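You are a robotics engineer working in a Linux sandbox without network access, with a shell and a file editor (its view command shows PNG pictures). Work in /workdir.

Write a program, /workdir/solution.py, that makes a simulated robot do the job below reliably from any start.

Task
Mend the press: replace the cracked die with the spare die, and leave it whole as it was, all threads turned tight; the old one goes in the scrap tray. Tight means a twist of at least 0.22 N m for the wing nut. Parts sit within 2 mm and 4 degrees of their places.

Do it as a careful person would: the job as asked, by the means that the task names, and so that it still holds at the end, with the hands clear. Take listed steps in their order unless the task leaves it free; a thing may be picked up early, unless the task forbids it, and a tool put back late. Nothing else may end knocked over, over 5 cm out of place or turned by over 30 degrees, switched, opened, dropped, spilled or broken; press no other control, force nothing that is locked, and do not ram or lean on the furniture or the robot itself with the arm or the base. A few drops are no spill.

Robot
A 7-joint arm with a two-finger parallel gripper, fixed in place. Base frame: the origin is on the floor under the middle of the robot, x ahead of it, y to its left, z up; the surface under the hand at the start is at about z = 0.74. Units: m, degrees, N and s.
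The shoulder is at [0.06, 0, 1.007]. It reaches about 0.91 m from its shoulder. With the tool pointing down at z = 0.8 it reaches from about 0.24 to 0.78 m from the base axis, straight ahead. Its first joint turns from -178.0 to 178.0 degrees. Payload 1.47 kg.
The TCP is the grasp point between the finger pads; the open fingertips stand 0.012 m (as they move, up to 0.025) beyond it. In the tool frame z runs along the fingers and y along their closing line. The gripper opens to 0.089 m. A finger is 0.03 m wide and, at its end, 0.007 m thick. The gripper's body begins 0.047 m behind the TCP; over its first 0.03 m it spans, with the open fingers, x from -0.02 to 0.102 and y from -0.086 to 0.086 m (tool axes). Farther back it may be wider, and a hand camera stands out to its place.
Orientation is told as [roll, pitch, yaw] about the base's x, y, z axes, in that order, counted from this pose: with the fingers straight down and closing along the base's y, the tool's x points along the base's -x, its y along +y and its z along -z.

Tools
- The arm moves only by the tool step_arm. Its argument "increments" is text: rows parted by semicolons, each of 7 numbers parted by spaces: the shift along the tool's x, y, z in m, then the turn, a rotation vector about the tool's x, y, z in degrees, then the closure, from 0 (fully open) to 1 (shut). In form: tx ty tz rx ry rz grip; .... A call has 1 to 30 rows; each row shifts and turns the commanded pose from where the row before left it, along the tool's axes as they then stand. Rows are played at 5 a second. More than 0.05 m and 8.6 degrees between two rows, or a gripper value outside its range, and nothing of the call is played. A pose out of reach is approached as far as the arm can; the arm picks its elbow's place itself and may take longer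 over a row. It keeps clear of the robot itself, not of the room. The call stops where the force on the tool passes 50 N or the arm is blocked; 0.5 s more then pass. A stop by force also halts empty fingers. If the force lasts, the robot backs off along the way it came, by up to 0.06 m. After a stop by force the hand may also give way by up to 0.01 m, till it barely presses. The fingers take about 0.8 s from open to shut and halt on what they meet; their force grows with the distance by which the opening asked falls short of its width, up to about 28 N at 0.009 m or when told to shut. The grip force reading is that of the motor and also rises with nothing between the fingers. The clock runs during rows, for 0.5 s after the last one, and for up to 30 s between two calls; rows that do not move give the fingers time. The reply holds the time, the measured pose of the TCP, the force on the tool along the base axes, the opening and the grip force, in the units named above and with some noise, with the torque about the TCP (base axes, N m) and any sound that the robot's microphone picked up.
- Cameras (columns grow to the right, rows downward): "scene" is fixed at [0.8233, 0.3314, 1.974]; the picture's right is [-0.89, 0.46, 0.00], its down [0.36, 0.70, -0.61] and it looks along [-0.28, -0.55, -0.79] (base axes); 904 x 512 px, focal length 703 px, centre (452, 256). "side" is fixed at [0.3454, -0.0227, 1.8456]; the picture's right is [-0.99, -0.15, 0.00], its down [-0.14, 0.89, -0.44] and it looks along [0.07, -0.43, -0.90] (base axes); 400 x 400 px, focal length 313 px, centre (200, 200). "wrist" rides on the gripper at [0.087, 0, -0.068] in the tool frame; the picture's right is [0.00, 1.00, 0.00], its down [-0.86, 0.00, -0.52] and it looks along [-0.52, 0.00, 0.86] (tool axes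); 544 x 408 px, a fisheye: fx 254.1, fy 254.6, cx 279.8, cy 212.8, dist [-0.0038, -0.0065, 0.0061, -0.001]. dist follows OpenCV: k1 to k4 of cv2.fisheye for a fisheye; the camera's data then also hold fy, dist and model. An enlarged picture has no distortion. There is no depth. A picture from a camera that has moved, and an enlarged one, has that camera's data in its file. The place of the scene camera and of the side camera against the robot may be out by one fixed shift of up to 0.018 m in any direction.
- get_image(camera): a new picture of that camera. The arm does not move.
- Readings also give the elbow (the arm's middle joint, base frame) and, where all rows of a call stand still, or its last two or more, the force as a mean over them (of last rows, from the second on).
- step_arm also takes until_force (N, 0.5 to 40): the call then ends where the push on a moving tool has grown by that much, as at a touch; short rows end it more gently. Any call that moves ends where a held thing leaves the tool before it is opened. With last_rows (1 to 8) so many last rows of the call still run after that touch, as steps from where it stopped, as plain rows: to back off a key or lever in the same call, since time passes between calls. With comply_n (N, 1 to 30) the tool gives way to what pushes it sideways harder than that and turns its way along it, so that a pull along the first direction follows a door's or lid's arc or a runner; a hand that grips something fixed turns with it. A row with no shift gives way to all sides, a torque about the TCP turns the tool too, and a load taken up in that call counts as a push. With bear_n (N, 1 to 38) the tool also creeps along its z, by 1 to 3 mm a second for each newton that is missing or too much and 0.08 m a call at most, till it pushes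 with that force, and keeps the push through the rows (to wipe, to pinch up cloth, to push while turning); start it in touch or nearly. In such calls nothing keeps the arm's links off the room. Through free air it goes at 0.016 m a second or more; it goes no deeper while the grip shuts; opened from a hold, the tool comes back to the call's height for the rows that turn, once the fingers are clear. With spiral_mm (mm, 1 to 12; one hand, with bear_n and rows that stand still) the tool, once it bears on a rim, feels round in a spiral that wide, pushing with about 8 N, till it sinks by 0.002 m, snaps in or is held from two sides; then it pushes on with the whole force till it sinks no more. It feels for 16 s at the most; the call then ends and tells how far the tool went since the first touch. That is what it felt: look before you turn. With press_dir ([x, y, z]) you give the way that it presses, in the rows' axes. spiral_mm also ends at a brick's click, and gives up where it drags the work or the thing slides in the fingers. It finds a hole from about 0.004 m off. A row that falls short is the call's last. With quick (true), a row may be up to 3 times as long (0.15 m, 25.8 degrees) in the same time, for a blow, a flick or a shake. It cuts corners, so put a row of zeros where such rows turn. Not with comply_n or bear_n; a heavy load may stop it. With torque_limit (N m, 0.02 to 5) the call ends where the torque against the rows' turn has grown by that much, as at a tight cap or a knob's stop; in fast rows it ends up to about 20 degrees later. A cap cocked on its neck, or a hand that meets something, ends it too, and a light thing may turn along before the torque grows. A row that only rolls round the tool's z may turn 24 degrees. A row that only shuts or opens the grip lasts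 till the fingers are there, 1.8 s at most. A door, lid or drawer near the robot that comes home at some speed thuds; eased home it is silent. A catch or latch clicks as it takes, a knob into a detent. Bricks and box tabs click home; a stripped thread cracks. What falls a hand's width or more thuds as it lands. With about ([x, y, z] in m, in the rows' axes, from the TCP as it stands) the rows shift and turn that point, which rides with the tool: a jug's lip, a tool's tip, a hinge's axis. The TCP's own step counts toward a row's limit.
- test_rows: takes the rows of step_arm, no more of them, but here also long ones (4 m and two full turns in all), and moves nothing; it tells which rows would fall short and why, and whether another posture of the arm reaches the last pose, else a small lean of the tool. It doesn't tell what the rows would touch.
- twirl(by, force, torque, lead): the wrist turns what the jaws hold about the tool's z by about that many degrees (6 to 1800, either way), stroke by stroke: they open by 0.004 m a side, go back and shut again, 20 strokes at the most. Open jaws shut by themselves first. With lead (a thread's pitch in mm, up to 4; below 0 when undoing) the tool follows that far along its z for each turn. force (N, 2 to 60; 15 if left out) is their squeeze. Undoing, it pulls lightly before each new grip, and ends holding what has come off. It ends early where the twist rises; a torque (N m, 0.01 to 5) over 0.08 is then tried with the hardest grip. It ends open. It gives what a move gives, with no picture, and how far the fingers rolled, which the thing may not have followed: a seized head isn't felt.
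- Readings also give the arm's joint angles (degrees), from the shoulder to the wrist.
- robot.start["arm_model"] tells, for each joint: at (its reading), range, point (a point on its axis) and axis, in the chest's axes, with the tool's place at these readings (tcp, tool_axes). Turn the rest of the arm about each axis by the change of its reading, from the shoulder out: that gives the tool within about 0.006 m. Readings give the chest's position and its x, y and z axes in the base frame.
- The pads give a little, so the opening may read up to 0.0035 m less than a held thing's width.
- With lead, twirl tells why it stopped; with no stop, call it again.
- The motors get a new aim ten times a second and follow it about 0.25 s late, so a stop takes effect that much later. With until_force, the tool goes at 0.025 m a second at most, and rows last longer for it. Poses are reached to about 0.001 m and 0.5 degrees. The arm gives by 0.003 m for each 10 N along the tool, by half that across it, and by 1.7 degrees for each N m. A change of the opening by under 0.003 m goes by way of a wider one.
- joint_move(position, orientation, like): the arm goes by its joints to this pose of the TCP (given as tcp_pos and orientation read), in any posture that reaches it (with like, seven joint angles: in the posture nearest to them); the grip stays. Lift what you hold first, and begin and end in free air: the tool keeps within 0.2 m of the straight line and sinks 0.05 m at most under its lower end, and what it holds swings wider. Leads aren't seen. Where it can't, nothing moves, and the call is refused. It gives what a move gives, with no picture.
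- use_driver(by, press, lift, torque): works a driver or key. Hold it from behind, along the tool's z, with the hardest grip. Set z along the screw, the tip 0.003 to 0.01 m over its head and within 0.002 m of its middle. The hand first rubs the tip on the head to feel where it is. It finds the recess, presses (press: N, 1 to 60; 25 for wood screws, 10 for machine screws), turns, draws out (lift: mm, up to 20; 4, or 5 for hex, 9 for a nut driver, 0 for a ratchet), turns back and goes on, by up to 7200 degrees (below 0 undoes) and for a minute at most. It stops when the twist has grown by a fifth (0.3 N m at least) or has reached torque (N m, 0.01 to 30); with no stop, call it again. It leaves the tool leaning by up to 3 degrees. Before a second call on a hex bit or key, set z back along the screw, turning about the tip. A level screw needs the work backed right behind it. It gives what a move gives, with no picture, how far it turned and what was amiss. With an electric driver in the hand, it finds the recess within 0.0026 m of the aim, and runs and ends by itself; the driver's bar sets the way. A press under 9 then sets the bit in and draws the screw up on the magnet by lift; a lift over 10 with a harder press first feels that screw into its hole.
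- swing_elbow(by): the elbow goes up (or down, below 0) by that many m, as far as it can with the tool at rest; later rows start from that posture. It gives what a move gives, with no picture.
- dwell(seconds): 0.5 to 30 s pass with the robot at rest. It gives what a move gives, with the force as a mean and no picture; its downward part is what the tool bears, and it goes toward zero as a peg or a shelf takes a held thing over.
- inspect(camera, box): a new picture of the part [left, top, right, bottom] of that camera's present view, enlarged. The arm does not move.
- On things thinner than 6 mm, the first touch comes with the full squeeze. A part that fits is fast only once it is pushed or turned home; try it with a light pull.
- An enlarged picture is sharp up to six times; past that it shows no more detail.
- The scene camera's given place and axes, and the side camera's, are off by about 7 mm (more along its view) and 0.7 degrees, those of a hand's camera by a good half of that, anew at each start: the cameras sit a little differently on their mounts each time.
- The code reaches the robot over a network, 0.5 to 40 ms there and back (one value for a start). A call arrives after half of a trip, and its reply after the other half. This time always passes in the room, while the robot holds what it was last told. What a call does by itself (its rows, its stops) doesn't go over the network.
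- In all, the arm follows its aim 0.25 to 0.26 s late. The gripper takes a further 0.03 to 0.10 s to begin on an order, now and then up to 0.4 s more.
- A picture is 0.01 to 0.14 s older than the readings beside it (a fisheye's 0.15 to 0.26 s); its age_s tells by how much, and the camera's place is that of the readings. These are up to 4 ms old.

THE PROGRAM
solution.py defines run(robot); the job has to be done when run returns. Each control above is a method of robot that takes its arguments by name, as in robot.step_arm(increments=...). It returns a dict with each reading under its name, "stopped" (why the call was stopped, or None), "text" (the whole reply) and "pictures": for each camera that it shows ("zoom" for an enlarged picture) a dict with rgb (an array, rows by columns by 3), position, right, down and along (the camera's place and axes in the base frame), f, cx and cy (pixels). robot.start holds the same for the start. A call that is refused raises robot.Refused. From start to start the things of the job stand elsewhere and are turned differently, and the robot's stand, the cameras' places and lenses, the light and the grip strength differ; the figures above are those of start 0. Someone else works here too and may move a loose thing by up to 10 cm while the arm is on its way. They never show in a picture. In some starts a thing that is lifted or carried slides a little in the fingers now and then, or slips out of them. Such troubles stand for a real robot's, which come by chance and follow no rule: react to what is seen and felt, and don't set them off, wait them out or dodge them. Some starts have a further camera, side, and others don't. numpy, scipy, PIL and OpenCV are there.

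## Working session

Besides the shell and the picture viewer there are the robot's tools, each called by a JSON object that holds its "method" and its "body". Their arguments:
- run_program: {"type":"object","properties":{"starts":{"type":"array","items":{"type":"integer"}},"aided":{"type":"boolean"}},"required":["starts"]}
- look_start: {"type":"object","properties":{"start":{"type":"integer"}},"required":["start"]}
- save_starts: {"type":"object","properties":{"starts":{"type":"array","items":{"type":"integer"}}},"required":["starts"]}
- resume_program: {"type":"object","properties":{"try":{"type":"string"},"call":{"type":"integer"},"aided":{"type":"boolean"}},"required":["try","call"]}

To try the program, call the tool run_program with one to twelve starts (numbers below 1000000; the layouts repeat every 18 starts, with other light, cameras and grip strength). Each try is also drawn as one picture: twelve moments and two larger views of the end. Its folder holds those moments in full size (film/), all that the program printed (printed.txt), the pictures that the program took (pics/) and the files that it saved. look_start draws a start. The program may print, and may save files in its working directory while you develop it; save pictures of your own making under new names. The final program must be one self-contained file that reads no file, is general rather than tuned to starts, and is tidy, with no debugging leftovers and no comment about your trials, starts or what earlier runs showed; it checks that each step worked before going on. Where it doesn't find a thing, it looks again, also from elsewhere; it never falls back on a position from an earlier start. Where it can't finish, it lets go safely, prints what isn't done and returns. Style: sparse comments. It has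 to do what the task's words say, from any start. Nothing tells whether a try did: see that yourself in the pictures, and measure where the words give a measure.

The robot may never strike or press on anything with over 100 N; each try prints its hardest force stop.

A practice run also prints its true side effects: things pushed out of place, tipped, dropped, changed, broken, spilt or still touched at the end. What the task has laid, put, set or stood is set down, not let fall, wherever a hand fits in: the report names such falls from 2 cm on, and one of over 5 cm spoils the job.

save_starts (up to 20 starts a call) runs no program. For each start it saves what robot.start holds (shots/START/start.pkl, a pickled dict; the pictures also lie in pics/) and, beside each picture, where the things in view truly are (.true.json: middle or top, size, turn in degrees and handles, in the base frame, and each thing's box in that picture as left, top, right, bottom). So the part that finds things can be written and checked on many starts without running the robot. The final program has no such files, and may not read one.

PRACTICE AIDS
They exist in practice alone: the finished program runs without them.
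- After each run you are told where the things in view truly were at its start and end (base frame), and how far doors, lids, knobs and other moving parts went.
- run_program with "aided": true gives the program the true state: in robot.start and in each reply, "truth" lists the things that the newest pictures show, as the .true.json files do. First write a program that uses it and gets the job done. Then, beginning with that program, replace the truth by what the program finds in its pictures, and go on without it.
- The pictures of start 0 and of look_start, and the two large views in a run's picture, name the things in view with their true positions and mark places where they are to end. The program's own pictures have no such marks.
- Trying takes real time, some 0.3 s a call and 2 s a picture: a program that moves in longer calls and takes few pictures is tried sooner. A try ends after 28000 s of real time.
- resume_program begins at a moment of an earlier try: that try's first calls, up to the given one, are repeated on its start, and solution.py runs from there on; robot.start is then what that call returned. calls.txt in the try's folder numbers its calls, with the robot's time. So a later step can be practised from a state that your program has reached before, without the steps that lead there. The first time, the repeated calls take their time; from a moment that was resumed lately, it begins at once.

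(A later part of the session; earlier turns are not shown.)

```bash
cd /workdir/dev; cat src/c_vis.py src/d_arm.py
```

```text
# ------------------------------------------------------------------ vision

class View:
    """A picture with its lens and its place; a wrist picture also knows the hand."""

    def __init__(self, picture, tool=None, opening=None):
        self.lens, self.rgb, self.tool, self.opening = picture, np.asarray(picture["rgb"]), tool, opening
        axes = np.array([picture[k] for k in ("right", "down", "along")]).T
        self.camera = pose(picture["position"], Rotation.from_matrix(axes).as_matrix())
        self.maps = {}

    @cached_property
    def slopes(self):
        tone = cv2.GaussianBlur(np.sqrt(self.rgb.astype(np.float32) + 8), (0, 0), 0.9)
        return [cv2.Sobel(tone, cv2.CV_32F, i, 1 - i, scale=1 / 8) for i in (1, 0)]

    @cached_property
    def tint(self):
        """Hue, saturation and brightness on scales that suit wood."""
        tone = np.log(cv2.GaussianBlur(self.rgb.astype(np.float32), (0, 0), 1.5) + 10)
        return tone @ np.float32([[1, -2, 1], [1, 0, -1], [0, 1, 0]]).T

    @property
    def eye(self):
        return self.camera[:3, 3]

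    @property
    def size(self):
        return np.array(self.rgb.shape[1::-1])

    def project(self, points, camera=None):
        lens = self.lens
        q = apply(inv(self.camera if camera is None else camera), points)
        scale = 1 / np.maximum(q[..., 2], 1e-4)
        if lens.get("model") == "fisheye":
            off = np.maximum(norm(q[..., :2]), 1e-9)
            ray = np.arctan2(off, q[..., 2])
            scale = ray * np.polyval([*lens["dist"][::-1], 1], ray ** 2) / off
        return q[..., :2] * scale[..., None] * [lens["f"], lens.get("fy", lens["f"])] + [lens["cx"], lens["cy"]]

    def pixels(self, points):
        return np.clip(np.rint(self.project(points)), 0, self.size - 1).astype(int)

    def tint_at(self, points):
        pixels = self.pixels(points)
        return self.tint[pixels[..., 1], pixels[..., 0]]

    def pixel_size(self, point):
        across = unit(np.cross(point - self.eye, self.camera[:3, 1]))
        return MM / norm(self.project(point + across * MM) - self.project(point))

    def covered(self, points, others=()):
        """Which points are out of the picture, or behind the fingers or other (shape, pose) pairs."""
        pixels = self.project(points)
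        hidden = np.any((pixels < 3) | (pixels > self.size - 4), -1) | (unit(points - self.eye) @ self.camera[:3, 2] < 0.52)
        hand = [] if self.tool is None else [(hand_shape(round(self.opening / MM) * (self.opening > 0.008)), self.tool)]
        for shape, T in [*others, *hand]:
            hidden |= shape.hides(apply(inv(T), points), apply(inv(T), self.eye))
        return hidden

    def edges(self, shape, T, others=()):
        points, tangents = shape.edges(apply(inv(T), self.eye))
        seen = ~self.covered(apply(T, points), others)
        seen &= norm(np.cross(tangents @ T[:3, :3].T, unit(apply(T, points) - self.eye))) > 0.25
        return points[seen], tangents[seen]

    def trace(self, points, tangents, T):
        """Pixels and unit normals of edge points."""
        pixels = self.project(apply(T, points))
        along = unit(self.project(apply(T, points + tangents * 0.2 * MM)) - pixels)
        return pixels, along[:, ::-1] * [1, -1]

    def match(self, pixels, normals, reach):
        """Offset to the likeliest edge along each normal, and how clear it is (0 to 1)."""
        steps = np.arange(-reach - 1, reach + 1.1, 0.5)
        along = normals[:, ::-1] * [-1, 1]
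        spots = (pixels[:, None] + steps[:, None] * normals[:, None]).astype(np.float32)
        gx, gy = (np.mean([cv2.remap(g, spots + np.float32(k * along[:, None]), None, cv2.INTER_LINEAR)
                           for k in (-1.5, 0, 1.5)], 0) for g in self.slopes)
        across, lengthwise = (norm(gx * v[:, :1, None] + gy * v[:, 1:, None]) for v in (normals, along))
        before, here, after = across[:, :-2], across[:, 1:-1], across[:, 2:]
        strength = np.maximum(here - 1.5 * lengthwise[:, 1:-1], 0) * (here >= before) * (here > after)
        clear = strength ** 2 / (strength ** 2 + 0.2 ** 2)
        best = np.arange(len(pixels)), np.argmax(strength ** 0.5 * np.exp(-(steps[1:-1] / reach) ** 2), 1)
        bend = np.minimum(before[best] - 2 * here[best] + after[best], -1e-6)
        return steps[1:-1][best[1]] + np.clip(0.25 * (before[best] - after[best]) / bend, -0.3, 0.3), clear[best]

    def edge_maps(self, slack):
        """For eight directions, how near each pixel is to an edge that faces that way."""
        if slack not in self.maps:
            (gx, gy), maps = self.slopes, []
            disc = cv2.getStructuringElement(cv2.MORPH_ELLIPSE, (2 * slack - 1, 2 * slack - 1))
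            for turn in np.arange(8) * np.pi / 8:
                cos, sin = np.float32([np.cos(turn), np.sin(turn)])
                strength = np.maximum(norm(gx * cos + gy * sin) - 1.5 * norm(gy * cos - gx * sin), 0) ** 2
                maps.append(cv2.GaussianBlur(cv2.dilate(strength / (strength + 0.4 ** 2), disc), (0, 0), slack / 2))
            self.maps[slack] = np.array(maps)
        return self.maps[slack]


def scan(view, shape, starts, offsets, step):
    """Slide each start pose over the offsets. Returns (score, pose) for each start, the best first."""
    maps = view.edge_maps(int(np.clip(round(0.5 * step / view.pixel_size(starts[0][:3, 3])), 1, 12)))
    found = []
    for T in starts:
        points, tangents = view.edges(shape, T)
        if len(points) >= 30:
            some = np.linspace(0, len(points) - 1, min(len(points), 150)).astype(int)
            normals = view.trace(points[some], tangents[some], T)[1]
            ways = np.rint(heading(normals.T) / 22.5).astype(int) % 8
            pixels = view.pixels(apply(T, points[some]) + offsets[:, None])
            scores = maps[ways, pixels[..., 1], pixels[..., 0]].sum(1) / (len(some) + 15)
            found.append((scores.max(), shifted(T, offsets[scores.argmax()])))
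    return sorted(found, key=lambda pair: -pair[0])


def search(view, shape, starts, offsets, step, spread, others=(), axes=np.eye(3), tries=5):
    """Scan, then fit the best few. Returns the best pose and its share of edges found."""
    reach = float(np.clip(step / view.pixel_size(starts[0][:3, 3]), 3, 16))
    fits = [fit([view], shape, T, spread, others, np.geomspace(reach, 2, 3), axes)
            for _, T in scan(view, shape, starts, offsets, step)[:tries]]
    return max(fits, key=lambda pair: pair[1], default=(starts[0], 0.0))


def nudged(T, change, axes):
    """T moved by six numbers: a shift in mm and a turn in degrees, along the given axes."""
    return pose(T[:3, 3] + axes @ change[:3] * MM, spin(axes @ change[3:]) @ T[:3, :3])


def fit(views, shape, start, spread, others=(), reaches=(8, 5, 3, 2), axes=np.eye(3), mount_spread=None):
    """Pull a shape onto the edges in the views. Returns its pose and the share of edges found.

    spread tells how far the pose may stray; with mount_spread the camera's mount is fitted too.
    """
    prior = np.maximum([*spread, *([] if mount_spread is None else mount_spread)], 1e-4)
    change, cameras = np.zeros(len(prior)), [view.camera for view in views]

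    def camera(i, c):
        return cameras[i] if mount_spread is None else cameras[i] @ nudged(pose(), c[6:], np.eye(3))

    for reach in reaches:
        samples = [view.edges(shape, nudged(start, change[:6], axes), others) for view in views]
        used = [i for i, (points, _) in enumerate(samples) if len(points)]
        if sum(len(points) for points, _ in samples) < 25:
            return start, 0.0
        for _ in range(3):
            rates, offsets, clear, ways = [], [], [], []
            for i in used:
                pixels, normals = views[i].trace(*samples[i], nudged(start, change[:6], axes))
                found = views[i].match(pixels, normals, reach)
                moved = [views[i].project(apply(nudged(start, c[:6], axes), samples[i][0]), camera(i, c))
                         for c in change + 0.01 * np.eye(len(change))]
                rates.append(np.sum((np.array(moved) - pixels) * normals, -1).T / 0.01)
                offsets.append(found[0])
                clear.append(found[1])
                ways.extend(np.rint(heading(normals.T) / 45).astype(int) % 4)
            rates, offsets, clear = np.vstack(rates), np.concatenate(offsets), np.concatenate(clear)
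            step = np.zeros(len(change))
            for scale in (1.0, 0.6, 0.35, 0.35):
                weighted = rates.T * clear / (1 + ((offsets - rates @ step) / (scale * reach)) ** 2) ** 2 / 4
                step = np.linalg.solve(weighted @ rates + np.diag(prior ** -2), weighted @ offsets - change / prior ** 2)
            change = change + step
            for i, view in enumerate(views):
                view.camera = camera(i, change)
    found, weights = clear * np.exp(-((offsets - rates @ step) / 1.8) ** 2), (np.bincount(ways)[ways] + 5) ** -0.7
    return nudged(start, change[:6], axes), float(weights @ found / (weights.sum() + 0.3))


# --------------------------------------------------------------------- arm

class Trouble(Exception):
    """A step did not work out."""


class Arm:
    FULL_OPENING = 0.0889
    GRAIN = np.repeat([0.0001, 0.01], 3)  # the arm rounds each row to this

    def __init__(self, robot):
        self.robot, self.model = robot, robot.start["arm_model"]
        self.chest = np.array(robot.start["chest position"])
        self.shoulder = self.chest + self.model["point"][1]
        self.read(robot.start)
        self.aim, self.closure = self.tool, 1 - self.opening / self.FULL_OPENING
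        self.wide = View(robot.start["pictures"]["wrist"], self.tool, self.opening)
        self.mount = self.nominal_mount = inv(self.tool) @ self.wide.camera

    def read(self, reply):
        self.reply, self.opening = reply, reply["opening"]
        self.tool = pose(reply["tcp_pos"], Rotation.from_euler("xyz", reply["orientation"], degrees=True).as_matrix() @ DOWN)

    def joints(self, goal):
        """Joint angles for a tool pose, with the elbow on top, or None if it is out of reach."""
        model, way = self.model, heading(goal[:3, 3] - self.shoulder)
        q = np.array([way, 10, 0, 100, 0, 80, wrap(way - heading(goal[:3, 0]))])
        for _ in range(25):
            link, axes, points = pose(self.chest), [], []
            for axis, point, turn in zip(np.array(model["axis"]), np.array(model["point"]), q - model["at"]):
                axes.append(link[:3, :3] @ axis)
                points.append(apply(link, point))
                link = link @ placed(point, spin(axis * turn), point)
            tool = link @ pose(model["tcp"], np.array(model["tool_axes"]).T)
            error = np.r_[goal[:3, 3] - tool[:3, 3], 0.3 * np.radians(rotvec(goal[:3, :3] @ tool[:3, :3].T))]
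            if norm(error) < 0.5 * MM:
                q[6] = wrap(q[6])
                low, high = np.array(model["range"]).T
                return q if np.all((q > low + 6) & (q < high - 6)) and q[3] > 40 else None
            rates = np.c_[np.cross(axes, tool[:3, 3] - np.array(points)), 0.3 * np.array(axes)].T * [1, 1, 0, 1, 1, 1, 1]
            q = q + np.clip(np.degrees(rates.T @ np.linalg.solve(rates @ rates.T + 1e-4 * np.eye(6), error)), -25, 25)
        return None

    def above(self, T, height):
        """T raised to a height, and drawn toward the shoulder as far as the reach demands."""
        T = shifted(T, max(height - T[2, 3], 0) * Z)
        for back in np.arange(0, 0.3, 0.01):
            goal = shifted(T, back * unit(level(self.shoulder - T[:3, 3])))
            if self.joints(goal) is not None:
                return goal
        return None

    def row(self, shift=(0, 0, 0), turn=(0, 0, 0)):
        return [*shift, *turn, self.closure]

    def play(self, rows, **options):
        """Play rows. Returns True if a touch or twist that was asked for ended them."""
        for first in range(0, len(rows), 30):
            batch, start = np.array(rows[first:first + 30]), self.aim
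            batch[:, :6] = np.diff(np.rint(batch[:, :6].cumsum(0) / self.GRAIN), axis=0, prepend=0) * self.GRAIN
            text = "; ".join(" ".join(f"{value:.4f}" for value in row) for row in batch)
            self.read(self.robot.step_arm(increments=text, **options))
            for row in batch:
                self.aim = self.aim @ pose(row[:3], spin(row[3:6]))
            stopped = self.reply["stopped"]
            if stopped and "until_force" in options:
                way = unit(self.aim[:3, 3] - start[:3, 3])
                self.aim = shifted(self.aim, way * (way @ (self.tool[:3, 3] - self.aim[:3, 3])))
            elif stopped or "bear_n" in options:
                self.aim = self.tool
            if stopped:
                if not options or "left" in stopped:
                    self.aim = self.tool
                    raise Trouble(stopped)
                return True
        return False

    def line(self, goal, step=0.03):
        shift, R = goal[:3, 3] - self.aim[:3, 3], self.aim[:3, :3]
        turn = rotvec(R.T @ goal[:3, :3])
        count = int(max(norm(shift) / step, norm(turn) / 8)) + 1
        return [self.row((R @ spin(turn * i / count)).T @ shift / count, turn / count) for i in range(count)]

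    def move(self, goal, step=0.03, rest=0):
        self.play(self.line(goal, step) + [self.row()] * rest)
        if norm(self.tool[:3, 3] - goal[:3, 3]) > 0.01 or norm(rotvec(self.tool[:3, :3].T @ goal[:3, :3])) > 4:
            self.aim = self.tool
            raise Trouble("the arm fell short of its aim")

    def feel(self, goal, force, step=0.002):
        """Move until the push has grown by force. Returns True on a touch."""
        return self.play(self.line(goal, step), until_force=force)

    def settle(self, goal, within=0.4 * MM):
        """Creep up on a pose by the readings, since a single move misses it by a little."""
        for _ in range(3):
            shift, turn = goal[:3, 3] - self.tool[:3, 3], rotvec(goal[:3, :3] @ self.tool[:3, :3].T)
            if norm(shift * [1, 1, 0.4]) < within and norm(turn) < within / MM:
                break
            self.move(pose(self.aim[:3, 3] + 0.5 * shift, spin(0.5 * turn) @ self.aim[:3, :3]), rest=1)

    def jump(self, goal):
        """Go through free air by the joints, which keeps the elbow on top."""
        orientation = Rotation.from_matrix(goal[:3, :3] @ DOWN).as_euler("xyz", degrees=True)
        try:
            self.read(self.robot.joint_move(position=goal[:3, 3].tolist(), orientation=orientation.tolist(),
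                                            like=self.joints(goal).tolist()))
        except self.robot.Refused:
            return self.move(goal)
        self.aim = self.tool if self.reply["stopped"] else goal
        if self.reply["stopped"]:
            raise Trouble(self.reply["stopped"])

    def set_fingers(self, opening):
        self.closure = float(np.clip(1 - opening / self.FULL_OPENING, 0, 1))

    def fingers(self, opening):
        self.set_fingers(opening)
        self.play([self.row()] * 2)

    def rest(self, seconds=0.5):
        self.read(self.robot.dwell(seconds=seconds))

    def look(self, points=None):
        """A wrist picture; with points, enlarged so that they fill it."""
        if points is None:
            picture = self.robot.get_image(camera="wrist")["pictures"]["wrist"]
        else:
            size = self.wide.size
            pixels = np.clip(self.wide.project(points, self.tool @ self.mount), 0, size)
            half = np.clip(np.ptp(pixels, axis=0).max() / 2 + 4, 85, size.min() / 2 - 1)
            middle = np.clip((pixels.min(0) + pixels.max(0)) / 2, half, size - half)
            box = [int(value) for value in (*(middle - half), *(middle + half))]
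            picture = self.robot.inspect(camera="wrist", box=box)["pictures"]["zoom"]
        view = View(picture, opening=self.opening)
        view.tool = pose(self.tool[:3, 3], view.camera[:3, :3] @ self.nominal_mount[:3, :3].T)
        view.camera = view.tool @ self.mount
        return view
```

```bash
cd /workdir/dev; cat src/e_cell.py
```

```text
# ------------------------------------------------------------ the work place

TABLE_HEIGHT = 0.74
SEEN = 0.5
STANDING = (6, 6, 0.3, 0.2, 0.2, 8)
LOOSE = (4, 4, 4, 4, 4, 8)
GRIPPED = (4, 1, 4, 2, 8, 4)


def peaks(values, points, apart, least, count):
    """The points with the highest values, kept apart from each other."""
    found = []
    while len(found) < count and values.max() > least:
        found.append(points[values.argmax()])
        values = values * (norm(points - found[-1]) > apart)
    return found


def smooth(values, cells):
    side = round(len(values) ** 0.5)
    return cv2.blur(np.float32(values).reshape(side, side), (cells, cells)).ravel()


class Cell:
    """Knows where things are, and looks for them."""

    def __init__(self, robot):
        self.robot, self.arm, self.table = robot, Arm(robot), TABLE_HEIGHT
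        die, nut = die_shape(), nut_shape()
        self.stand, self.tray = Part("press", stand_shape(), 180), Part("scrap tray", tray_shape(), 90)
        self.cracked, self.spare = (Part(name, die, 60, [(8, None, 46, 4.8)], (0, 0, SHELF_Z), 8)
                                    for name in ("cracked die", "spare die"))
        self.barrel = Part("barrel", barrel_shape(), 0, [(84, None, 51, 18)], (0, 0, BARREL_Z), 8)
        self.bridge = Part("bridge", bridge_shape(), 180, [(70, X, 18, 9)], (0, 0, BRIDGE_Z), 25)
        self.nuts = [Part(name, nut, 180, [(18, Y, 4, 3.5)], (x, 0, NUT_Z), 13)
                     for name, x in (("first wing nut", -STUD_X), ("second wing nut", STUD_X))]
        self.mounted = [self.cracked, self.barrel, self.bridge, *self.nuts]
        self.parts = [self.stand, self.tray, self.spare, *self.mounted]
        self.held = self.in_hand = self.wood = None
        self.survey = []

    def others(self, *parts):
        return [(p.shape, p.pose) for p in self.parts if p not in parts and p.pose is not None]

    def seat(self, part):
        return self.stand.pose @ part.seat

    def on_table(self, p):
        return level(p) + self.table * Z

    def travel(self, goal):
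        """Go to a tool pose, over the top of everything unless it is close by."""
        arm = self.arm
        if norm(level(goal[:3, 3] - arm.aim[:3, 3])) > 0.02 or norm(rotvec(goal[:3, :3].T @ arm.aim[:3, :3])) > 12:
            top = max([self.table + 0.2] + [apply(T, shape.skin)[:, 2].max() for shape, T in self.others(self.held)])
            below = 0.025 if self.held is None else norm(apply(self.in_hand, self.held.shape.skin) * [0.4, 0.4, 1]).max()
            start, end = (arm.above(T, top + below + 0.025) for T in (arm.aim, goal))
            if end is None:
                raise Trouble("a place is out of reach")
            if start is not None and start[2, 3] > arm.aim[2, 3] + MM:
                arm.move(start)
            arm.jump(end)
        arm.move(goal, rest=1)

    def view_from(self, target, distance, roll=0, tilt=0, side=0, slant=14):
        """Bring the camera to a distance from the target, with the last joint at about roll."""
        arm = self.arm
        R = spin((heading(target - arm.shoulder) + 180 - roll) * Z) @ DOWN @ spin(tilt * Y)
        eye = target - distance * R @ spin(-slant * Y) @ Z + side * R[:, 1]
        goal = arm.above(placed(eye, R, arm.mount[:3, 3]), self.table + 0.295)
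        if goal is None:
            raise Trouble("a viewpoint is out of reach")
        self.travel(goal)

    def look_at(self, *parts, margin=0.01):
        if self.held:
            self.held.pose = self.arm.tool @ self.in_hand
        points = np.vstack([apply(part.pose, part.shape.skin[::3]) for part in parts])
        return self.arm.look(np.vstack([points + margin * way for way in (X, -X, Y, -Y)]))

    # The press and the camera's mount

    def green_spots(self, views):
        points = self.on_table(self.arm.shoulder) + 0.03 * Z + grid(0.8, 0.01)
        green = sum((view.tint_at(points)[:, :2].sum(1) < -0.5) & ~view.covered(points) for view in views)
        return peaks(smooth(green, 13) * (norm(level(points - self.arm.shoulder)) < 0.8), points, 0.12, 0.15, 3)

    def press_guesses(self):
        arm, start = self.arm, self.robot.start["pictures"]
        yield from self.green_spots([arm.wide] + [View(start[name]) for name in start if name != "wrist"])
        first = heading(arm.wide.tool[:3, 3] - arm.shoulder)
        for way in np.clip(first + np.array([0, 45, -45, 90, -90, 135]), -110, 110):
            self.view_from(self.on_table(arm.shoulder) + spin(way * Z) @ X * 0.5, 0.5)
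            yield from self.green_spots([arm.look()])

    def find_press(self):
        press = press_shape()
        for guess in self.press_guesses():
            self.view_from(self.on_table(guess), 0.45)
            view = self.arm.look()
            starts = [pose(self.on_table(guess), spin(yaw * Z)) for yaw in range(0, 180, 5)]
            T, score = search(view, press, starts, grid(0.07, 0.004), 0.004, (10, 10, 10, 0.5, 0.5, 5))
            if score > 0.35 and self.calibrate(press, pose(T[:3, 3], spin(heading(T[:3, 0]) * Z)), view):
                return
        raise Trouble("the press was not found")

    def calibrate(self, press, T, first):
        """Fit the press and the mount of the camera together, in views from all round."""
        arm, wide, close = self.arm, [first], []
        for roll, tilt, side in ((-120, 0, 0.04), (0, 25, -0.04), (120, 0, -0.03)):
            self.view_from(T[:3, 3] + 0.12 * Z, 0.29, roll, tilt, side, 26)
            wide.append(arm.look())
            close.append(arm.look(apply(T, press.skin)))
        spread, mount_spread = (20, 20, 20, 0.03, 0.03, 5), (8, 8, 8, 0.6, 0.6, 0.6)
        T, _ = fit(wide, press, T, spread, reaches=(14, 9, 6, 3), mount_spread=mount_spread)
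        for view in close:
            view.camera = view.tool @ inv(first.tool) @ first.camera
        T, score = fit(close, press, T, spread, reaches=(6, 4, 2.5, 2), mount_spread=mount_spread)
        if score < 0.55:
            return False
        arm.mount = inv(close[0].tool) @ close[0].camera
        self.table, self.stand.pose = T[2, 3], pose(T[:3, 3], spin(heading(T[:3, 0]) * Z))
        for part in self.mounted:
            part.pose = self.seat(part)
        for view in wide:
            view.camera = view.tool @ arm.mount
        ring = T[:3, 3] + grid(0.22, 0.01)
        self.wood = np.median(np.vstack([view.tint_at(ring[~view.covered(ring, self.others())]) for view in wide]), 0)
        for view in wide:
            self.remember(view)
        return True

    def feel_height(self):
        """Touch the top of the bridge, as the camera judges heights less well than the rest."""
        arm, top = self.arm, apply(self.stand.pose, PRESS_TOP * Z)
        goal = pose(top + tip_length(0) * Z, spin((heading(top - arm.shoulder) + 180) * Z) @ DOWN)
        arm.fingers(0)
        self.travel(shifted(goal, 0.012 * Z))
        if not arm.feel(shifted(goal, -0.008 * Z), 2):
            raise Trouble("the top of the press was not felt")
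        error = (arm.tool[2, 3] - goal[2, 3]) * Z
        arm.move(shifted(goal, 0.02 * Z))
        arm.mount, self.table = shifted(arm.mount, -error), self.table + error[2]
        for part in (self.stand, *self.mounted):
            part.pose = shifted(part.pose, error)
        for view, _ in self.survey:
            view.camera = view.tool @ arm.mount

    # Free room

    def bare(self, tint):
        off = tint - self.wood
        return np.all((off > [-0.045, -0.18, -0.7]) & (off < [0.045, 0.3, 0.5]), -1)

    def remember(self, view):
        """Keep a wide view with the pixels whose rays are free down to the table or a known thing."""
        free = np.uint8(self.bare(view.tint))
        for shape, T in self.others():
            cv2.fillConvexPoly(free, cv2.convexHull(np.int32(view.pixels(apply(T, shape.skin)))), 1)
        self.survey.append((view, cv2.medianBlur(free, 7) > 0))

    def unseen(self, points):
        """Which points no view has shown to be free air."""
        unseen = np.ones(len(points), bool)
        for view, free in self.survey:
            pixels = view.pixels(points)
            unseen &= ~free[pixels[:, 1], pixels[:, 0]] | (pixels % (view.size - 1) == 0).any(1)
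        return unseen

    def free_spots(self, part, count):
        """Places on the table near the press that leave room round the part."""
        points = self.on_table(self.stand.pose[:3, 3]) + grid(0.45, 0.01)
        table = np.any([self.bare(view.tint_at(points)) & ~view.covered(points) for view, _ in self.survey], 0)
        gap = np.ones(len(points))
        for other in self.parts:
            if other is not part and other.pose is not None:
                outline = cv2.convexHull(np.float32(apply(other.pose, other.shape.skin)[:, :2] / MM))
                away = -np.array([cv2.pointPolygonTest(outline, tuple(p / MM), True) for p in points[:, :2]]) * MM
                table |= away < 0.03
                gap = np.minimum(gap, away - (0.03 if other in (self.stand, self.tray, self.spare) else 0))
        side = round(len(points) ** 0.5)
        edge = cv2.distanceTransform(np.uint8(smooth(table, 5) > 0.6).reshape(side, side), cv2.DIST_L2, 5).ravel() * 0.01
        size, out = norm(level(part.shape.skin)).max(), norm(level(points - self.arm.shoulder))
        worth = (1 - norm(level(points - self.stand.pose[:3, 3])) - 3 * np.maximum(0.05 + size - gap, 0)
                 - 2 * np.maximum(0.09 + size - edge, 0) - 2 * np.maximum(out - 0.58, 0))
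        return peaks(worth * (np.minimum(gap, edge) > size + 0.01) * (out > 0.3) * (out < 0.66), points, 0.04, 0, count)

    # Single things

    def sight(self, part, view=None, spread=STANDING):
        """Measure a thing close to where it should be. Returns whether it is there."""
        view, others = view or self.look_at(part), self.others(part)
        T, score = fit([view], part.shape, part.pose, spread, others)
        if score < 0.7:
            starts = [placed(part.centre(), spin(yaw * Z) @ part.pose[:3, :3], part.middle)
                      for yaw in (np.arange(-30, 31, 6) if part.symmetry else [0])]
            T, score = max((T, score), search(view, part.shape, starts, grid(0.012, 0.001), 0.0015, spread, others),
                           key=lambda pair: pair[1])
        if score < SEEN:
            return False
        if part is self.stand:
            T = pose(self.on_table(T[:3, 3]), spin(heading(T[:3, 0]) * Z))
            for other in self.mounted:
                other.pose = T @ inv(part.pose) @ other.pose
        part.pose = T
        return True

    def sight_held(self, view):
        """Measure how the held part sits in the fingers."""
        part, axes = self.held, view.tool[:3, :3]
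        others, start = self.others(part), view.tool @ self.in_hand
        T, score = fit([view], part.shape, start, GRIPPED, others, axes=axes)
        if score < 0.65:
            pads = apply(view.tool, 0.016 * Z)
            starts = [placed(pads, spin(a * axes[:, 1]), pads) @ start for a in range(-32, 33, 4)]
            offsets = grid(0.012, 0.001)[:, [0, 2, 1]] @ axes.T
            T, score = max((T, score), search(view, part.shape, starts, offsets, 0.0015, GRIPPED, others, axes),
                           key=lambda pair: pair[1])
        if score < 0.4:
            raise Trouble(f"the {part.name} is not seen in the fingers")
        part.pose, self.in_hand = T, inv(view.tool) @ T

    def resting_poses(self, part, p, step):
        count = 1 if not part.symmetry else int(np.radians(part.symmetry) * part.radius / step / 2) + 1
        return [pose(self.on_table(p) + part.foot * Z, spin(part.symmetry * i / count * Z)) for i in range(count)]

    def likely_places(self, part, view, around, reach):
        """Where in a wide view something unknown looks most like the part."""
        points = self.on_table(around) + 0.01 * Z + grid(reach, 0.004)
        seen, tint = ~view.covered(points, self.others(part)), view.tint_at(points)
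        if part is self.tray:
            spots = peaks(smooth(seen & (tint[:, 0] - self.wood[0] > 0.3), 31), points, 0.12, 0.2, 3)
        else:
            odd = smooth(smooth(seen & ~self.bare(tint), 3) > 0.8, 9) * (smooth(seen & self.bare(tint), 41) > 0.35)
            spots = peaks(odd, points, 0.05, 0.1, 25)
        found = []
        for p in spots:
            found += scan(view, part.shape, self.resting_poses(part, p, 0.005), grid(0.025 + part.radius / 3, 0.003), 0.003)[:1]
        return sorted(found, key=lambda pair: -pair[0])

    def find(self, part, around):
        """Look for a thing from above, first near a place and then all round the press."""
        part.pose, arm, press = None, self.arm, self.stand.pose[:3, 3]
        views = self.survey[:4] if np.allclose(around, press) else []
        earlier = sum((self.likely_places(part, view, around, 0.45)[:1] for view, _ in views), [])
        targets = [T[:3, 3] for score, T in sorted(earlier, key=lambda pair: -pair[0])[:1]]
        targets += [around, around] + [press + spin(way * Z) @ X * 0.22 for way in range(0, 360, 60)]
        for target, roll in zip(targets, [0, 100, -100] * 3):
            self.view_from(self.on_table(target), 0.42, roll)
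            wide = arm.look()
            for score, T in self.likely_places(part, wide, target, 0.3)[:3]:
                view = arm.look(part.centre(T) + grid(part.radius + 0.02, part.radius + 0.02))
                starts = self.resting_poses(part, T[:3, 3], 0.002)
                T, score = search(view, part.shape, starts, grid(0.02, 0.0015), 0.002, STANDING, self.others(part))
                if score > SEEN:
                    part.pose = T
                    return self.remember(wide)
        raise Trouble(f"the {part.name} was not found")
```

```bash
cd /workdir/dev; cat src/f_job.py
```

```text
# ------------------------------------------------------------------ the job

FINGER_ROOM = 0.018
TWIST = 0.32


class Job(Cell):

    # Choosing grasps

    def grasps(self, part):
        """Ways to grip the part where it is, as (cost, tool pose, width)."""
        R = part.pose[:3, :3]
        for height, axis, width, depth in part.holds:
            contact = apply(part.pose, height * MM * Z)
            first = R[:, 0] if abs(R[2, 2]) > 0.98 else unit(np.cross(R[:, 2], Z))
            lines = [spin(a * R[:, 2]) @ first for a in np.arange(0, 360, 7.5)] if axis is None else [R @ axis, -R @ axis]
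            for line, tilt, share in product(lines, range(-60, 61, 15), (1, 0.5)):
                if abs(line[2]) < 0.1:
                    ahead = unit(np.cross(line, -Z))
                    axes = np.array([ahead, line, np.cross(ahead, line)]).T @ spin(tilt * Y)
                    tool = placed(contact, axes, (tip_length(width * MM) - share * depth * MM) * Z)
                    yield (tilt / 6) ** 2 + 40 * (1 - share), tool, width * MM

    def risk(self, tool, width, part):
        """What speaks against the hand being at this pose; infinite if it cannot be there."""
        q = self.arm.joints(tool)
        if q is None or self.arm.joints(shifted(tool, 0.04 * Z)) is None:
            return np.inf
        risk = (q[6] / 130) ** 2
        for opening in (width, width + FINGER_ROOM):
            hand = hand_shape(round(opening / MM), True)
            skin = apply(tool, hand.skin)
            if skin[:, 2].min() < self.table + 1.5 * MM:
                return np.inf
            for shape, T in self.others(part):
                if norm(level(T[:3, 3] - tool[:3, 3])) < 0.3:
                    points = apply(T, shape.skin)
                    room = hand.distance(apply(inv(tool), points))
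                    if min(room.min(), shape.distance(apply(inv(T), skin)).min()) < 0.6 * MM:
                        return np.inf
                    risk += max(0, 3 - room[points[:, 2] > skin[:, 2].min()].min(initial=1) / 0.005) ** 2
        return risk + 8 * self.unseen(skin[skin[:, 2] < self.table + 0.28]).mean()

    def choose(self, part, grasps, places):
        """The best grasp from which one of the places can be reached, with that place."""
        known = {}

        def risk(tool, width):
            key = (*np.round(tool[:3].ravel() * 200), width)
            if key not in known:
                known[key] = self.risk(tool, width, part)
            return known[key]

        options = []
        for (cost, tool, width), (extra, place) in product(grasps, places):
            there = tool if place is None else place @ inv(part.pose) @ tool
            if angle(there[:3, 2], -Z) < 62:
                options.append((cost + extra + (angle(there[:3, 2], -Z) / 6) ** 2, tool, width, place, there))
        best, choice = np.inf, None
        for cost, tool, width, place, there in sorted(options, key=lambda option: option[0]):
            if cost >= best:
                break
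            if part is not self.held:
                cost += risk(tool, width)
            if cost < best and cost + risk(there, width) < best:
                best, choice = cost + risk(there, width), (tool, width, place)
        return choice

    def seats(self, part):
        if part in self.nuts:
            return [(0, self.seat(part) @ pose(R=spin(yaw * Z))) for yaw in range(0, 360, 30)]
        return [(0 if i == 0 or part is self.spare else 10, T) for i, T in enumerate(part.turns(self.seat(part)))]

    def parking(self, part):
        return [(i / 2, pose(spot + part.foot * Z, spin(yaw * Z)))
                for i, spot in enumerate(self.free_spots(part, 8)) for yaw in range(0, 360, 30)]

    # Picking up and putting down

    def hover(self, tool, part, gap=0.025):
        """The tool pose lifted until the fingertips are clear of the part."""
        top = apply(part.pose, part.shape.skin)[:, 2].max()
        return shifted(tool, (top + gap + 0.025 - tool[2, 3]) * Z)

    def check_grip(self):
        if not -4 * MM < self.arm.opening - self.width < 2.5 * MM or self.arm.opening < 1.5 * MM:
            raise Trouble("the fingers do not hold what they should")

    def grip(self, part, places=((0, None),)):
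        """Close the fingers on the part. Returns the place that this grasp suits, if any."""
        arm = self.arm
        for _ in range(5):
            choice = self.choose(part, self.grasps(part), places) or self.choose(part, self.grasps(part), [(0, None)])
            if choice is None:
                raise Trouble(f"there is no way to grip the {part.name}")
            tool, self.width, place = choice
            arm.fingers(self.width + FINGER_ROOM)
            self.travel(self.hover(tool, part))
            before = part.pose
            if not self.sight(part):
                self.find(part, part.pose[:3, 3])
            elif norm(part.pose[:3, 3] - before[:3, 3]) < 0.004:
                break
        else:
            raise Trouble(f"the {part.name} does not stay put")
        tool = part.pose @ inv(before) @ tool
        arm.move(shifted(tool, (arm.aim[2, 3] - tool[2, 3]) * Z))
        if arm.feel(tool, 5, 0.005):
            raise Trouble(f"the fingers met something on the way to the {part.name}")
        arm.settle(tool, 0.7 * MM)
        arm.fingers(0)
        self.check_grip()
        self.held, self.in_hand = part, inv(arm.tool) @ part.pose
        self.in_hand[:3, 3] -= apply(self.in_hand, part.holds[0][0] * MM * Z)[1] * Y
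        return place

    def lift(self):
        arm, part = self.arm, self.held
        rise = part.entry + 0.01 if part in self.mounted else 0.02
        if arm.feel(shifted(arm.aim, rise * Z), 14, 0.004):
            raise Trouble(f"the {part.name} does not come up")
        if part in self.mounted:
            self.mounted.remove(part)
        self.check_grip()

    def carry(self, place, gap):
        """Bring the held part to a height over a place."""
        self.travel(shifted(place, gap * Z) @ inv(self.in_hand))
        self.check_grip()

    def release(self):
        arm, part = self.arm, self.held
        part.pose, self.held = arm.tool @ self.in_hand, None
        arm.fingers(self.width + FINGER_ROOM)
        arm.move(self.hover(arm.aim, part), 0.015, rest=1)

    def set_down(self, places):
        arm, part = self.arm, self.held
        part.pose = arm.tool @ self.in_hand
        choice = self.choose(part, [(0, arm.tool, self.width)], places)
        if choice is None:
            raise Trouble(f"there is no room to set the {part.name} down")
        place = choice[2]
        self.carry(place, 0.045)
        self.sight_held(self.look_at(part))
        if self.risk(place @ inv(self.in_hand), self.width, part) == np.inf:
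            place = placed(part.centre(place), part.pose[:3, :3], part.middle)
        arm.move(shifted(place, 0.012 * Z) @ inv(self.in_hand))
        touched = arm.feel(shifted(place, -0.008 * Z) @ inv(self.in_hand), 2.5)
        if not touched or (arm.tool @ self.in_hand)[2, 3] > place[2, 3] + 0.006:
            raise Trouble(f"the {part.name} did not meet the ground where it should")
        self.release()
        if not self.sight(part):
            raise Trouble(f"the {part.name} does not stand where it was put")

    def insert(self, place, short=0.0):
        """Lower the held part onto the press until it is within short of its seat."""
        arm, part = self.arm, self.held
        on_stand, gap = inv(self.stand.pose) @ place, part.entry
        self.carry(place, gap + 0.02)
        rings = [(0, 0), (0, 0)] + [(r, a) for r, n in ((0.5, 4), (0.9, 6)) for a in range(0, 360, 360 // n)]
        for i, (radius, way) in enumerate(rings):
            if i in (0, 1, 6):
                view = self.look_at(part, self.stand, margin=0)
                self.sight_held(view)
                if not self.sight(self.stand, view):
                    raise Trouble("the press is not seen")
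            place = self.stand.pose @ on_stand
            tool = shifted(place, radius * MM * spin(way * Z) @ arm.tool[:3, 0]) @ inv(self.in_hand)
            if i == 0 and self.risk(shifted(tool, short * Z), self.width, part) == np.inf:
                raise Trouble(f"the {part.name} has slid in the fingers")
            arm.move(shifted(tool, max(gap + 0.002, arm.aim[2, 3] - tool[2, 3]) * Z))
            arm.move(shifted(tool, (gap + 0.002) * Z), 0.01, rest=1)
            arm.settle(shifted(tool, (gap + 0.002) * Z))
            arm.feel(shifted(arm.aim, -(gap + 0.006) * Z), 3)
            self.check_grip()
            gap = arm.tool[2, 3] - tool[2, 3]
            if gap < short + 0.0015:
                return
            arm.move(shifted(arm.aim, 0.002 * Z), rest=1)
        raise Trouble(f"the {part.name} does not go in")

    # Threads

    def turn(self, degrees, pace=22.5, **options):
        """Turn the held nut along its thread; positive tightens."""
        arm, count = self.arm, int(np.ceil(abs(degrees) / pace))
        lead = 0 if "bear_n" in options else PITCH * degrees / 360
        stopped = arm.play([arm.row(lead / count * Z, degrees / count * Z)] * count, **options)
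        self.held.pose = arm.tool @ self.in_hand
        return stopped

    def wrist_angle(self):
        return self.arm.reply["joint angles"][6]

    def swing_back(self, degrees):
        """Let go of the wings and take them again half a turn further round."""
        arm, nut = self.arm, self.held
        self.held = None
        arm.set_fingers(self.width + FINGER_ROOM)
        rows = [arm.row(), arm.row(-0.012 * Z), arm.row()] + [arm.row(turn=degrees / 8 * Z)] * 8
        arm.play(rows + [arm.row(), arm.row(0.006 * Z), arm.row(0.006 * Z)])
        arm.set_fingers(0)
        arm.play([arm.row()])
        self.check_grip()
        self.held, nut.pose = nut, arm.tool @ self.in_hand

    def on_thread(self):
        """Pull lightly on the held nut."""
        arm = self.arm
        arm.play([arm.row(-0.004 * Z)] + [arm.row()] * 3)
        if arm.reply["mean force"][2] > -1.8:
            return False
        arm.play([arm.row(0.004 * Z)])
        return True

    def unscrew(self, nut):
        self.grip(nut)
        for _ in range(24):
            if self.wrist_angle() > -120:
                self.turn(-150 - self.wrist_angle())
                if nut.pose[2, 3] > self.seat(nut)[2, 3] + 0.005 and not self.on_thread():
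                    return
            self.swing_back(180)
        raise Trouble(f"the {nut.name} does not come off")

    def height(self, nut):
        return nut.pose[2, 3] - self.seat(nut)[2, 3]

    def start_thread(self):
        for _ in range(4):
            self.turn(150 - self.wrist_angle(), 15, bear_n=4)
            if self.on_thread():
                return
            self.arm.feel(shifted(self.arm.aim, -0.007 * Z), 2)
            self.swing_back(-180)
        raise Trouble(f"the {self.held.name} does not take the thread")

    def run_down(self, nut):
        """Turn the nut down until it is just short of the bridge."""
        self.release()
        self.mounted.append(nut)
        if not self.sight(nut, spread=(1, 1, 3, 0.3, 0.3, 8)):
            raise Trouble(f"the {nut.name} is not seen on its stud")
        left = 360 * (self.height(nut) - 0.4 * MM) / PITCH
        self.grip(nut)
        while left > 10:
            stroke = min(left, 150 - self.wrist_angle())
            if stroke > 10:
                if self.turn(stroke, torque_limit=0.2):
                    break
                left -= stroke
            if left > 10:
                self.swing_back(-180)
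        self.release()
        self.sight(nut, spread=(1, 1, 3, 0.3, 0.3, 8))

    def tighten(self, nut):
        arm = self.arm
        self.grip(nut)
        for _ in range(60):
            if self.wrist_angle() > 140:
                self.swing_back(-180)
            self.turn(10, 2.5, torque_limit=0.25)
            twist = []
            for _ in range(3):
                arm.rest()
                twist.append(arm.reply["moment"][2])
            print("twist", round(self.wrist_angle()), np.round(twist, 2), round(self.height(nut) / MM, 2))
            if np.mean(twist) > TWIST:
                break
        self.release()

    # Steps

    def take_off(self, part):
        if part in self.nuts:
            self.unscrew(part)
        else:
            self.grip(part)
        self.lift()
        self.set_down(self.parking(part))

    def scrap(self, part):
        self.grip(part)
        self.lift()
        self.set_down([(0, self.tray.pose @ pose((part.foot + 0.004) * Z, spin(yaw * Z))) for yaw in range(0, 360, 15)])

    def put_on(self, part):
        place = self.grip(part, self.seats(part))
        self.lift()
        if place is None:
            self.set_down(self.parking(part))
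            return self.put_on(part)
        if part in self.nuts:
            self.insert(place, 0.0075)
            self.start_thread()
            return self.run_down(part)
        self.insert(place)
        self.release()
        self.mounted.append(part)
        if not self.sight(part, spread=LOOSE):
            raise Trouble(f"the {part.name} is not seen on the press")

    def survey_table(self):
        self.find_press()
        self.feel_height()
        for part in (self.tray, self.spare):
            self.find(part, self.stand.pose[:3, 3])

    def steps(self):
        return [(self.survey_table,), *[(self.take_off, part) for part in (*self.nuts, self.bridge, self.barrel)],
                (self.scrap, self.cracked), *[(self.put_on, part) for part in (self.spare, self.barrel, self.bridge, *self.nuts)],
                *[(self.tighten, nut) for nut in self.nuts * 2]]


def run(robot):
    job = Job(robot)
    for step, *parts in job.steps():
        step(*parts)
```

```bash
cd /workdir/dev; cat build.py hooks.py env.py lg.sh sub.py
```

```text
# usage: build.py [final] [only=N] [resume=runs/x/stateK.pkl] [extra=file.py]
import sys,glob,pickle,zlib,base64
o=dict(a.split('=') if '=' in a else (a,1) for a in sys.argv[1:])
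s=''.join(open('/workdir/dev/src/'+f).read().strip('\n')+'\n\n\n' for f in ['a_geom.py','b_parts.py','b_hand.py','c_vis.py','d_arm.py','e_cell.py','f_job.py']).rstrip('\n')+'\n'
if 'final' not in o:
    s+=open('/workdir/dev/hooks.py').read()
    if 'only' in o: s+=f"ONLY = {o['only']}\n"
    if 'resume' in o:
        b=open(o['resume'],'rb').read(); print('resume at call',pickle.loads(b)['calls']); s+=f"RESUME = {base64.b85encode(zlib.compress(b))!r}\n"
    if 'extra' in o: s+=open(o['extra']).read()
open(o.get('out','/workdir/solution.py'),'w').write(s); compile(s,'s','exec')


# ===== DEV HOOKS =====
import pickle, time, traceback, base64, zlib, io
np.set_printoptions(precision=2, suppress=True, linewidth=200)
LOG = open('log.txt', 'w', buffering=1)
class Dev: truth = []; calls = 0; t = 0; job = None; npic = 0; score = []
def log(*a): print(f'[{Dev.calls} {Dev.t:.0f}]', *a, file=LOG)
class Spy:
    def __init__(s, r): s.r, s.start, s.Refused = r, r.start, r.Refused
    def __getattr__(s, name):
        def call(**k):
            Dev.calls += 1
            try: rep = getattr(s.r, name)(**k)
            except s.r.Refused as e: log('REFUSED', name, k, e); raise
            Dev.t = rep.get('t', Dev.t)
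            if rep.get('truth') is not None: Dev.truth = rep['truth']
            if 'tcp_pos' in rep and name not in ('get_image', 'inspect'):
                o = {a: b for a, b in k.items() if a not in ('increments', 'like')}
                snd = rep['text'].split('1.0]]')[-1].strip().replace('\n', ' ')
                log('   .', name[:5], k.get('increments', '').count(';') + 1, o or '', rep['tcp_pos'], rep['orientation'], 'F', rep.get('mean force', rep['contact_force']), 'M', rep['moment'], 'op', rep['opening'], 'j', rep['joint angles'][2], rep['joint angles'][6], 'STOP ' + rep['stopped'] if rep['stopped'] else '', snd[-120:] if 'sound' in snd or 'heard' in snd else '')
                j = Dev.job
                if j and j.held and rep.get('truth'):
                    t = true_of(j.held, np.array(rep['tcp_pos']))
                    if t:
                        R = Rotation.from_euler('xyz', rep['orientation'], degrees=True).as_matrix() @ DOWN
                        e = R.T @ (np.array(t['centre']) - rep['tcp_pos']) - apply(j.in_hand, j.held.middle)
                        if norm(e) > 0.002: log('      SLID', j.held.name, e * 1000, t['centre'], t['tilt'])
            return rep
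        return call
NAMES = {'press': 'press stand', 'barrel': 'brass barrel', 'bridge': 'press bridge', 'first wing nut': 'wing nut', 'second wing nut': 'wing nut'}
def true_of(part, near):
    ts = [t for t in Dev.truth if t['name'] == NAMES.get(part.name, part.name) and 'centre' in t]
    return min(ts, key=lambda t: norm(np.array(t['centre']) - near), default=None)
def versus(part):
    if part.pose is None: return 'none'
    c = part.centre(); t = true_of(part, c); s = f'{c * 1000} yaw {heading(part.pose[:3, 0]):.1f} tilt {angle(part.pose[:3, 2], Z):.1f}'
    if t: s += f" | err {(c - t['centre']) * 1000} yaw {wrap(heading(part.pose[:3, 0]) - t['yaw'], part.symmetry or 360):.1f} truetilt {t['tilt']}"
    return s
def watch(cls, name, after=None, before=None):
    f = getattr(cls, name)
    def g(self, *a, **k):
        if before: before(self, *a, **k)
        t0 = time.process_time(); n = len(Dev.score); r = f(self, *a, **k)
        if after: log(name, *after(self, r, *a, **k), f'({time.process_time() - t0:.1f}s)', np.array(Dev.score[n:][:8]))
        return r
    setattr(cls, name, g)
_fit = fit
def fit(*a, **k):
    r = _fit(*a, **k); Dev.score.append(r[1]); return r
_look = Arm.look
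def look(self, points=None):
    v = _look(self, points); j = Dev.job
    with open('views.pkl', 'ab') as f:
        pickle.dump(dict(call=Dev.calls, lens={k: x for k, x in v.lens.items() if k != 'rgb'}, png=cv2.imencode('.png', v.rgb)[1], tool=v.tool, camera=v.camera, opening=v.opening, truth=Dev.truth, state=state(j, False)), f)
    return v
Arm.look = look
watch(Cell, 'sight', lambda s, r, p, *a, **k: (p.name, r, versus(p)))
watch(Cell, 'sight_held', lambda s, r, v: (s.held.name, versus(s.held), 'inhand', s.in_hand[:3, 3] * 1000, s.in_hand[:3, 2] * 57.3))
watch(Cell, 'find', lambda s, r, p, *a: (p.name, versus(p)))
watch(Cell, 'likely_places', lambda s, r, p, *a: (p.name, len(r), [(round(float(x), 2), np.round(T[:2, 3], 3).tolist()) for x, T in r[:3]]))
watch(Cell, 'calibrate', lambda s, r, *a: (r, versus(s.stand), 'mount', (inv(s.arm.nominal_mount) @ s.arm.mount)[:3, 3] * 1000, rotvec((inv(s.arm.nominal_mount) @ s.arm.mount)[:3, :3])))
watch(Cell, 'feel_height', lambda s, r: (s.table, versus(s.stand)))
watch(Cell, 'green_spots', lambda s, r, *a: (r,))
watch(Job, 'choose', lambda s, r, p, *a: (p.name, None if r is None else (round(heading(r[0][:3, 0])), round(angle(r[0][:3, 2], -Z)), None if r[2] is None else (r[2][:3, 3], round(heading(r[2][:3, 0]))))))
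watch(Arm, 'settle', lambda s, r, g, *a: ((s.tool[:3, 3] - g[:3, 3]) * 1000, rotvec(s.tool[:3, :3] @ g[:3, :3].T)))
def state(j, full=True):
    d = dict(poses=[p.pose for p in j.parts], mounted=[j.parts.index(p) for p in j.mounted], held=j.held and j.parts.index(j.held), in_hand=j.in_hand, wood=j.wood, table=j.table, width=getattr(j, 'width', 0),
             arm={k: getattr(j.arm, k) for k in ('aim', 'closure', 'mount', 'nominal_mount', 'model')})
    if full:
        d['survey'] = [({k: x for k, x in v.lens.items() if k != 'rgb'}, cv2.imencode('.jpg', v.rgb, [cv2.IMWRITE_JPEG_QUALITY, 90])[1], v.tool, v.camera, v.opening, cv2.imencode('.png', np.uint8(m))[1]) for v, m in j.survey]
    return d
def restore(j, d):
    for p, T in zip(j.parts, d['poses']): p.pose = T
    j.mounted = [j.parts[i] for i in d['mounted']]; j.held = d['held'] and j.parts[d['held']]
    j.in_hand, j.wood, j.table, j.width = d['in_hand'], d['wood'], d['table'], d['width']
    for k, x in d['arm'].items(): setattr(j.arm, k, x)
    j.survey = []
    for lens, jpg, tool, cam, op, m in d.get('survey', []):
        v = View({**lens, 'rgb': cv2.imdecode(jpg, 1)}, tool, op); v.camera = cam; j.survey.append((v, cv2.imdecode(m, 0) > 0))
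RESUME = None
ONLY = None
def dev_steps(job): return job.steps()
def run(robot):
    spy = Spy(robot); first = 0
    if RESUME:
        d = pickle.loads(zlib.decompress(base64.b85decode(RESUME))); first = d['step']; Dev.calls = d['calls']
        spy.start = {**robot.start, 'arm_model': d['arm']['model'], 'pictures': {'wrist': {**d['survey'][0][0], 'rgb': np.zeros((408, 544, 3), np.uint8)}}}
    job = Dev.job = Job(spy)
    if RESUME: restore(job, d)
    try:
        for i, (step, *parts) in list(enumerate(dev_steps(job)))[first:ONLY]:
            pickle.dump({**state(job), 'step': i, 'calls': Dev.calls}, open(f'state{i}.pkl', 'wb'))
            log('=====', i, step.__name__, *[p.name for p in parts])
            step(*parts)
        print('done', Dev.calls, Dev.t)
    except Exception as e:
        log(traceback.format_exc()); print('FAILED step', i, repr(e)[:200], Dev.calls, Dev.t)
import subprocess,os,time
subprocess.run(['python3','/workdir/dev/build.py','out=/tmp/dev_sol.py']); os.chdir('/tmp')
exec(compile(open('/tmp/dev_sol.py').read(),'/tmp/dev_sol.py','exec')); exec(open('/workdir/dev/tools.py').read())
def log(*a): print(*a)
#!/bin/bash
# lg.sh run [from] [to] : short log; with from/to shows every call
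if [ -z "$2" ]; then grep -v '   \. \|likely_places\|green_spots' /workdir/runs/$1/log.txt | cut -c1-220
else awk -v a=$2 -v b=$3 '{n=substr($1,2)+0} n>=a&&n<=b' /workdir/runs/$1/log.txt | sed "s/{'position'[^}]*}//" | cut -c1-240; fi
def sub(f,a,b,n=1):
    f='/workdir/dev/'+f; s=open(f).read(); assert s.count(a)==n,(f,a,s.count(a)); open(f,'w').write(s.replace(a,b))
```

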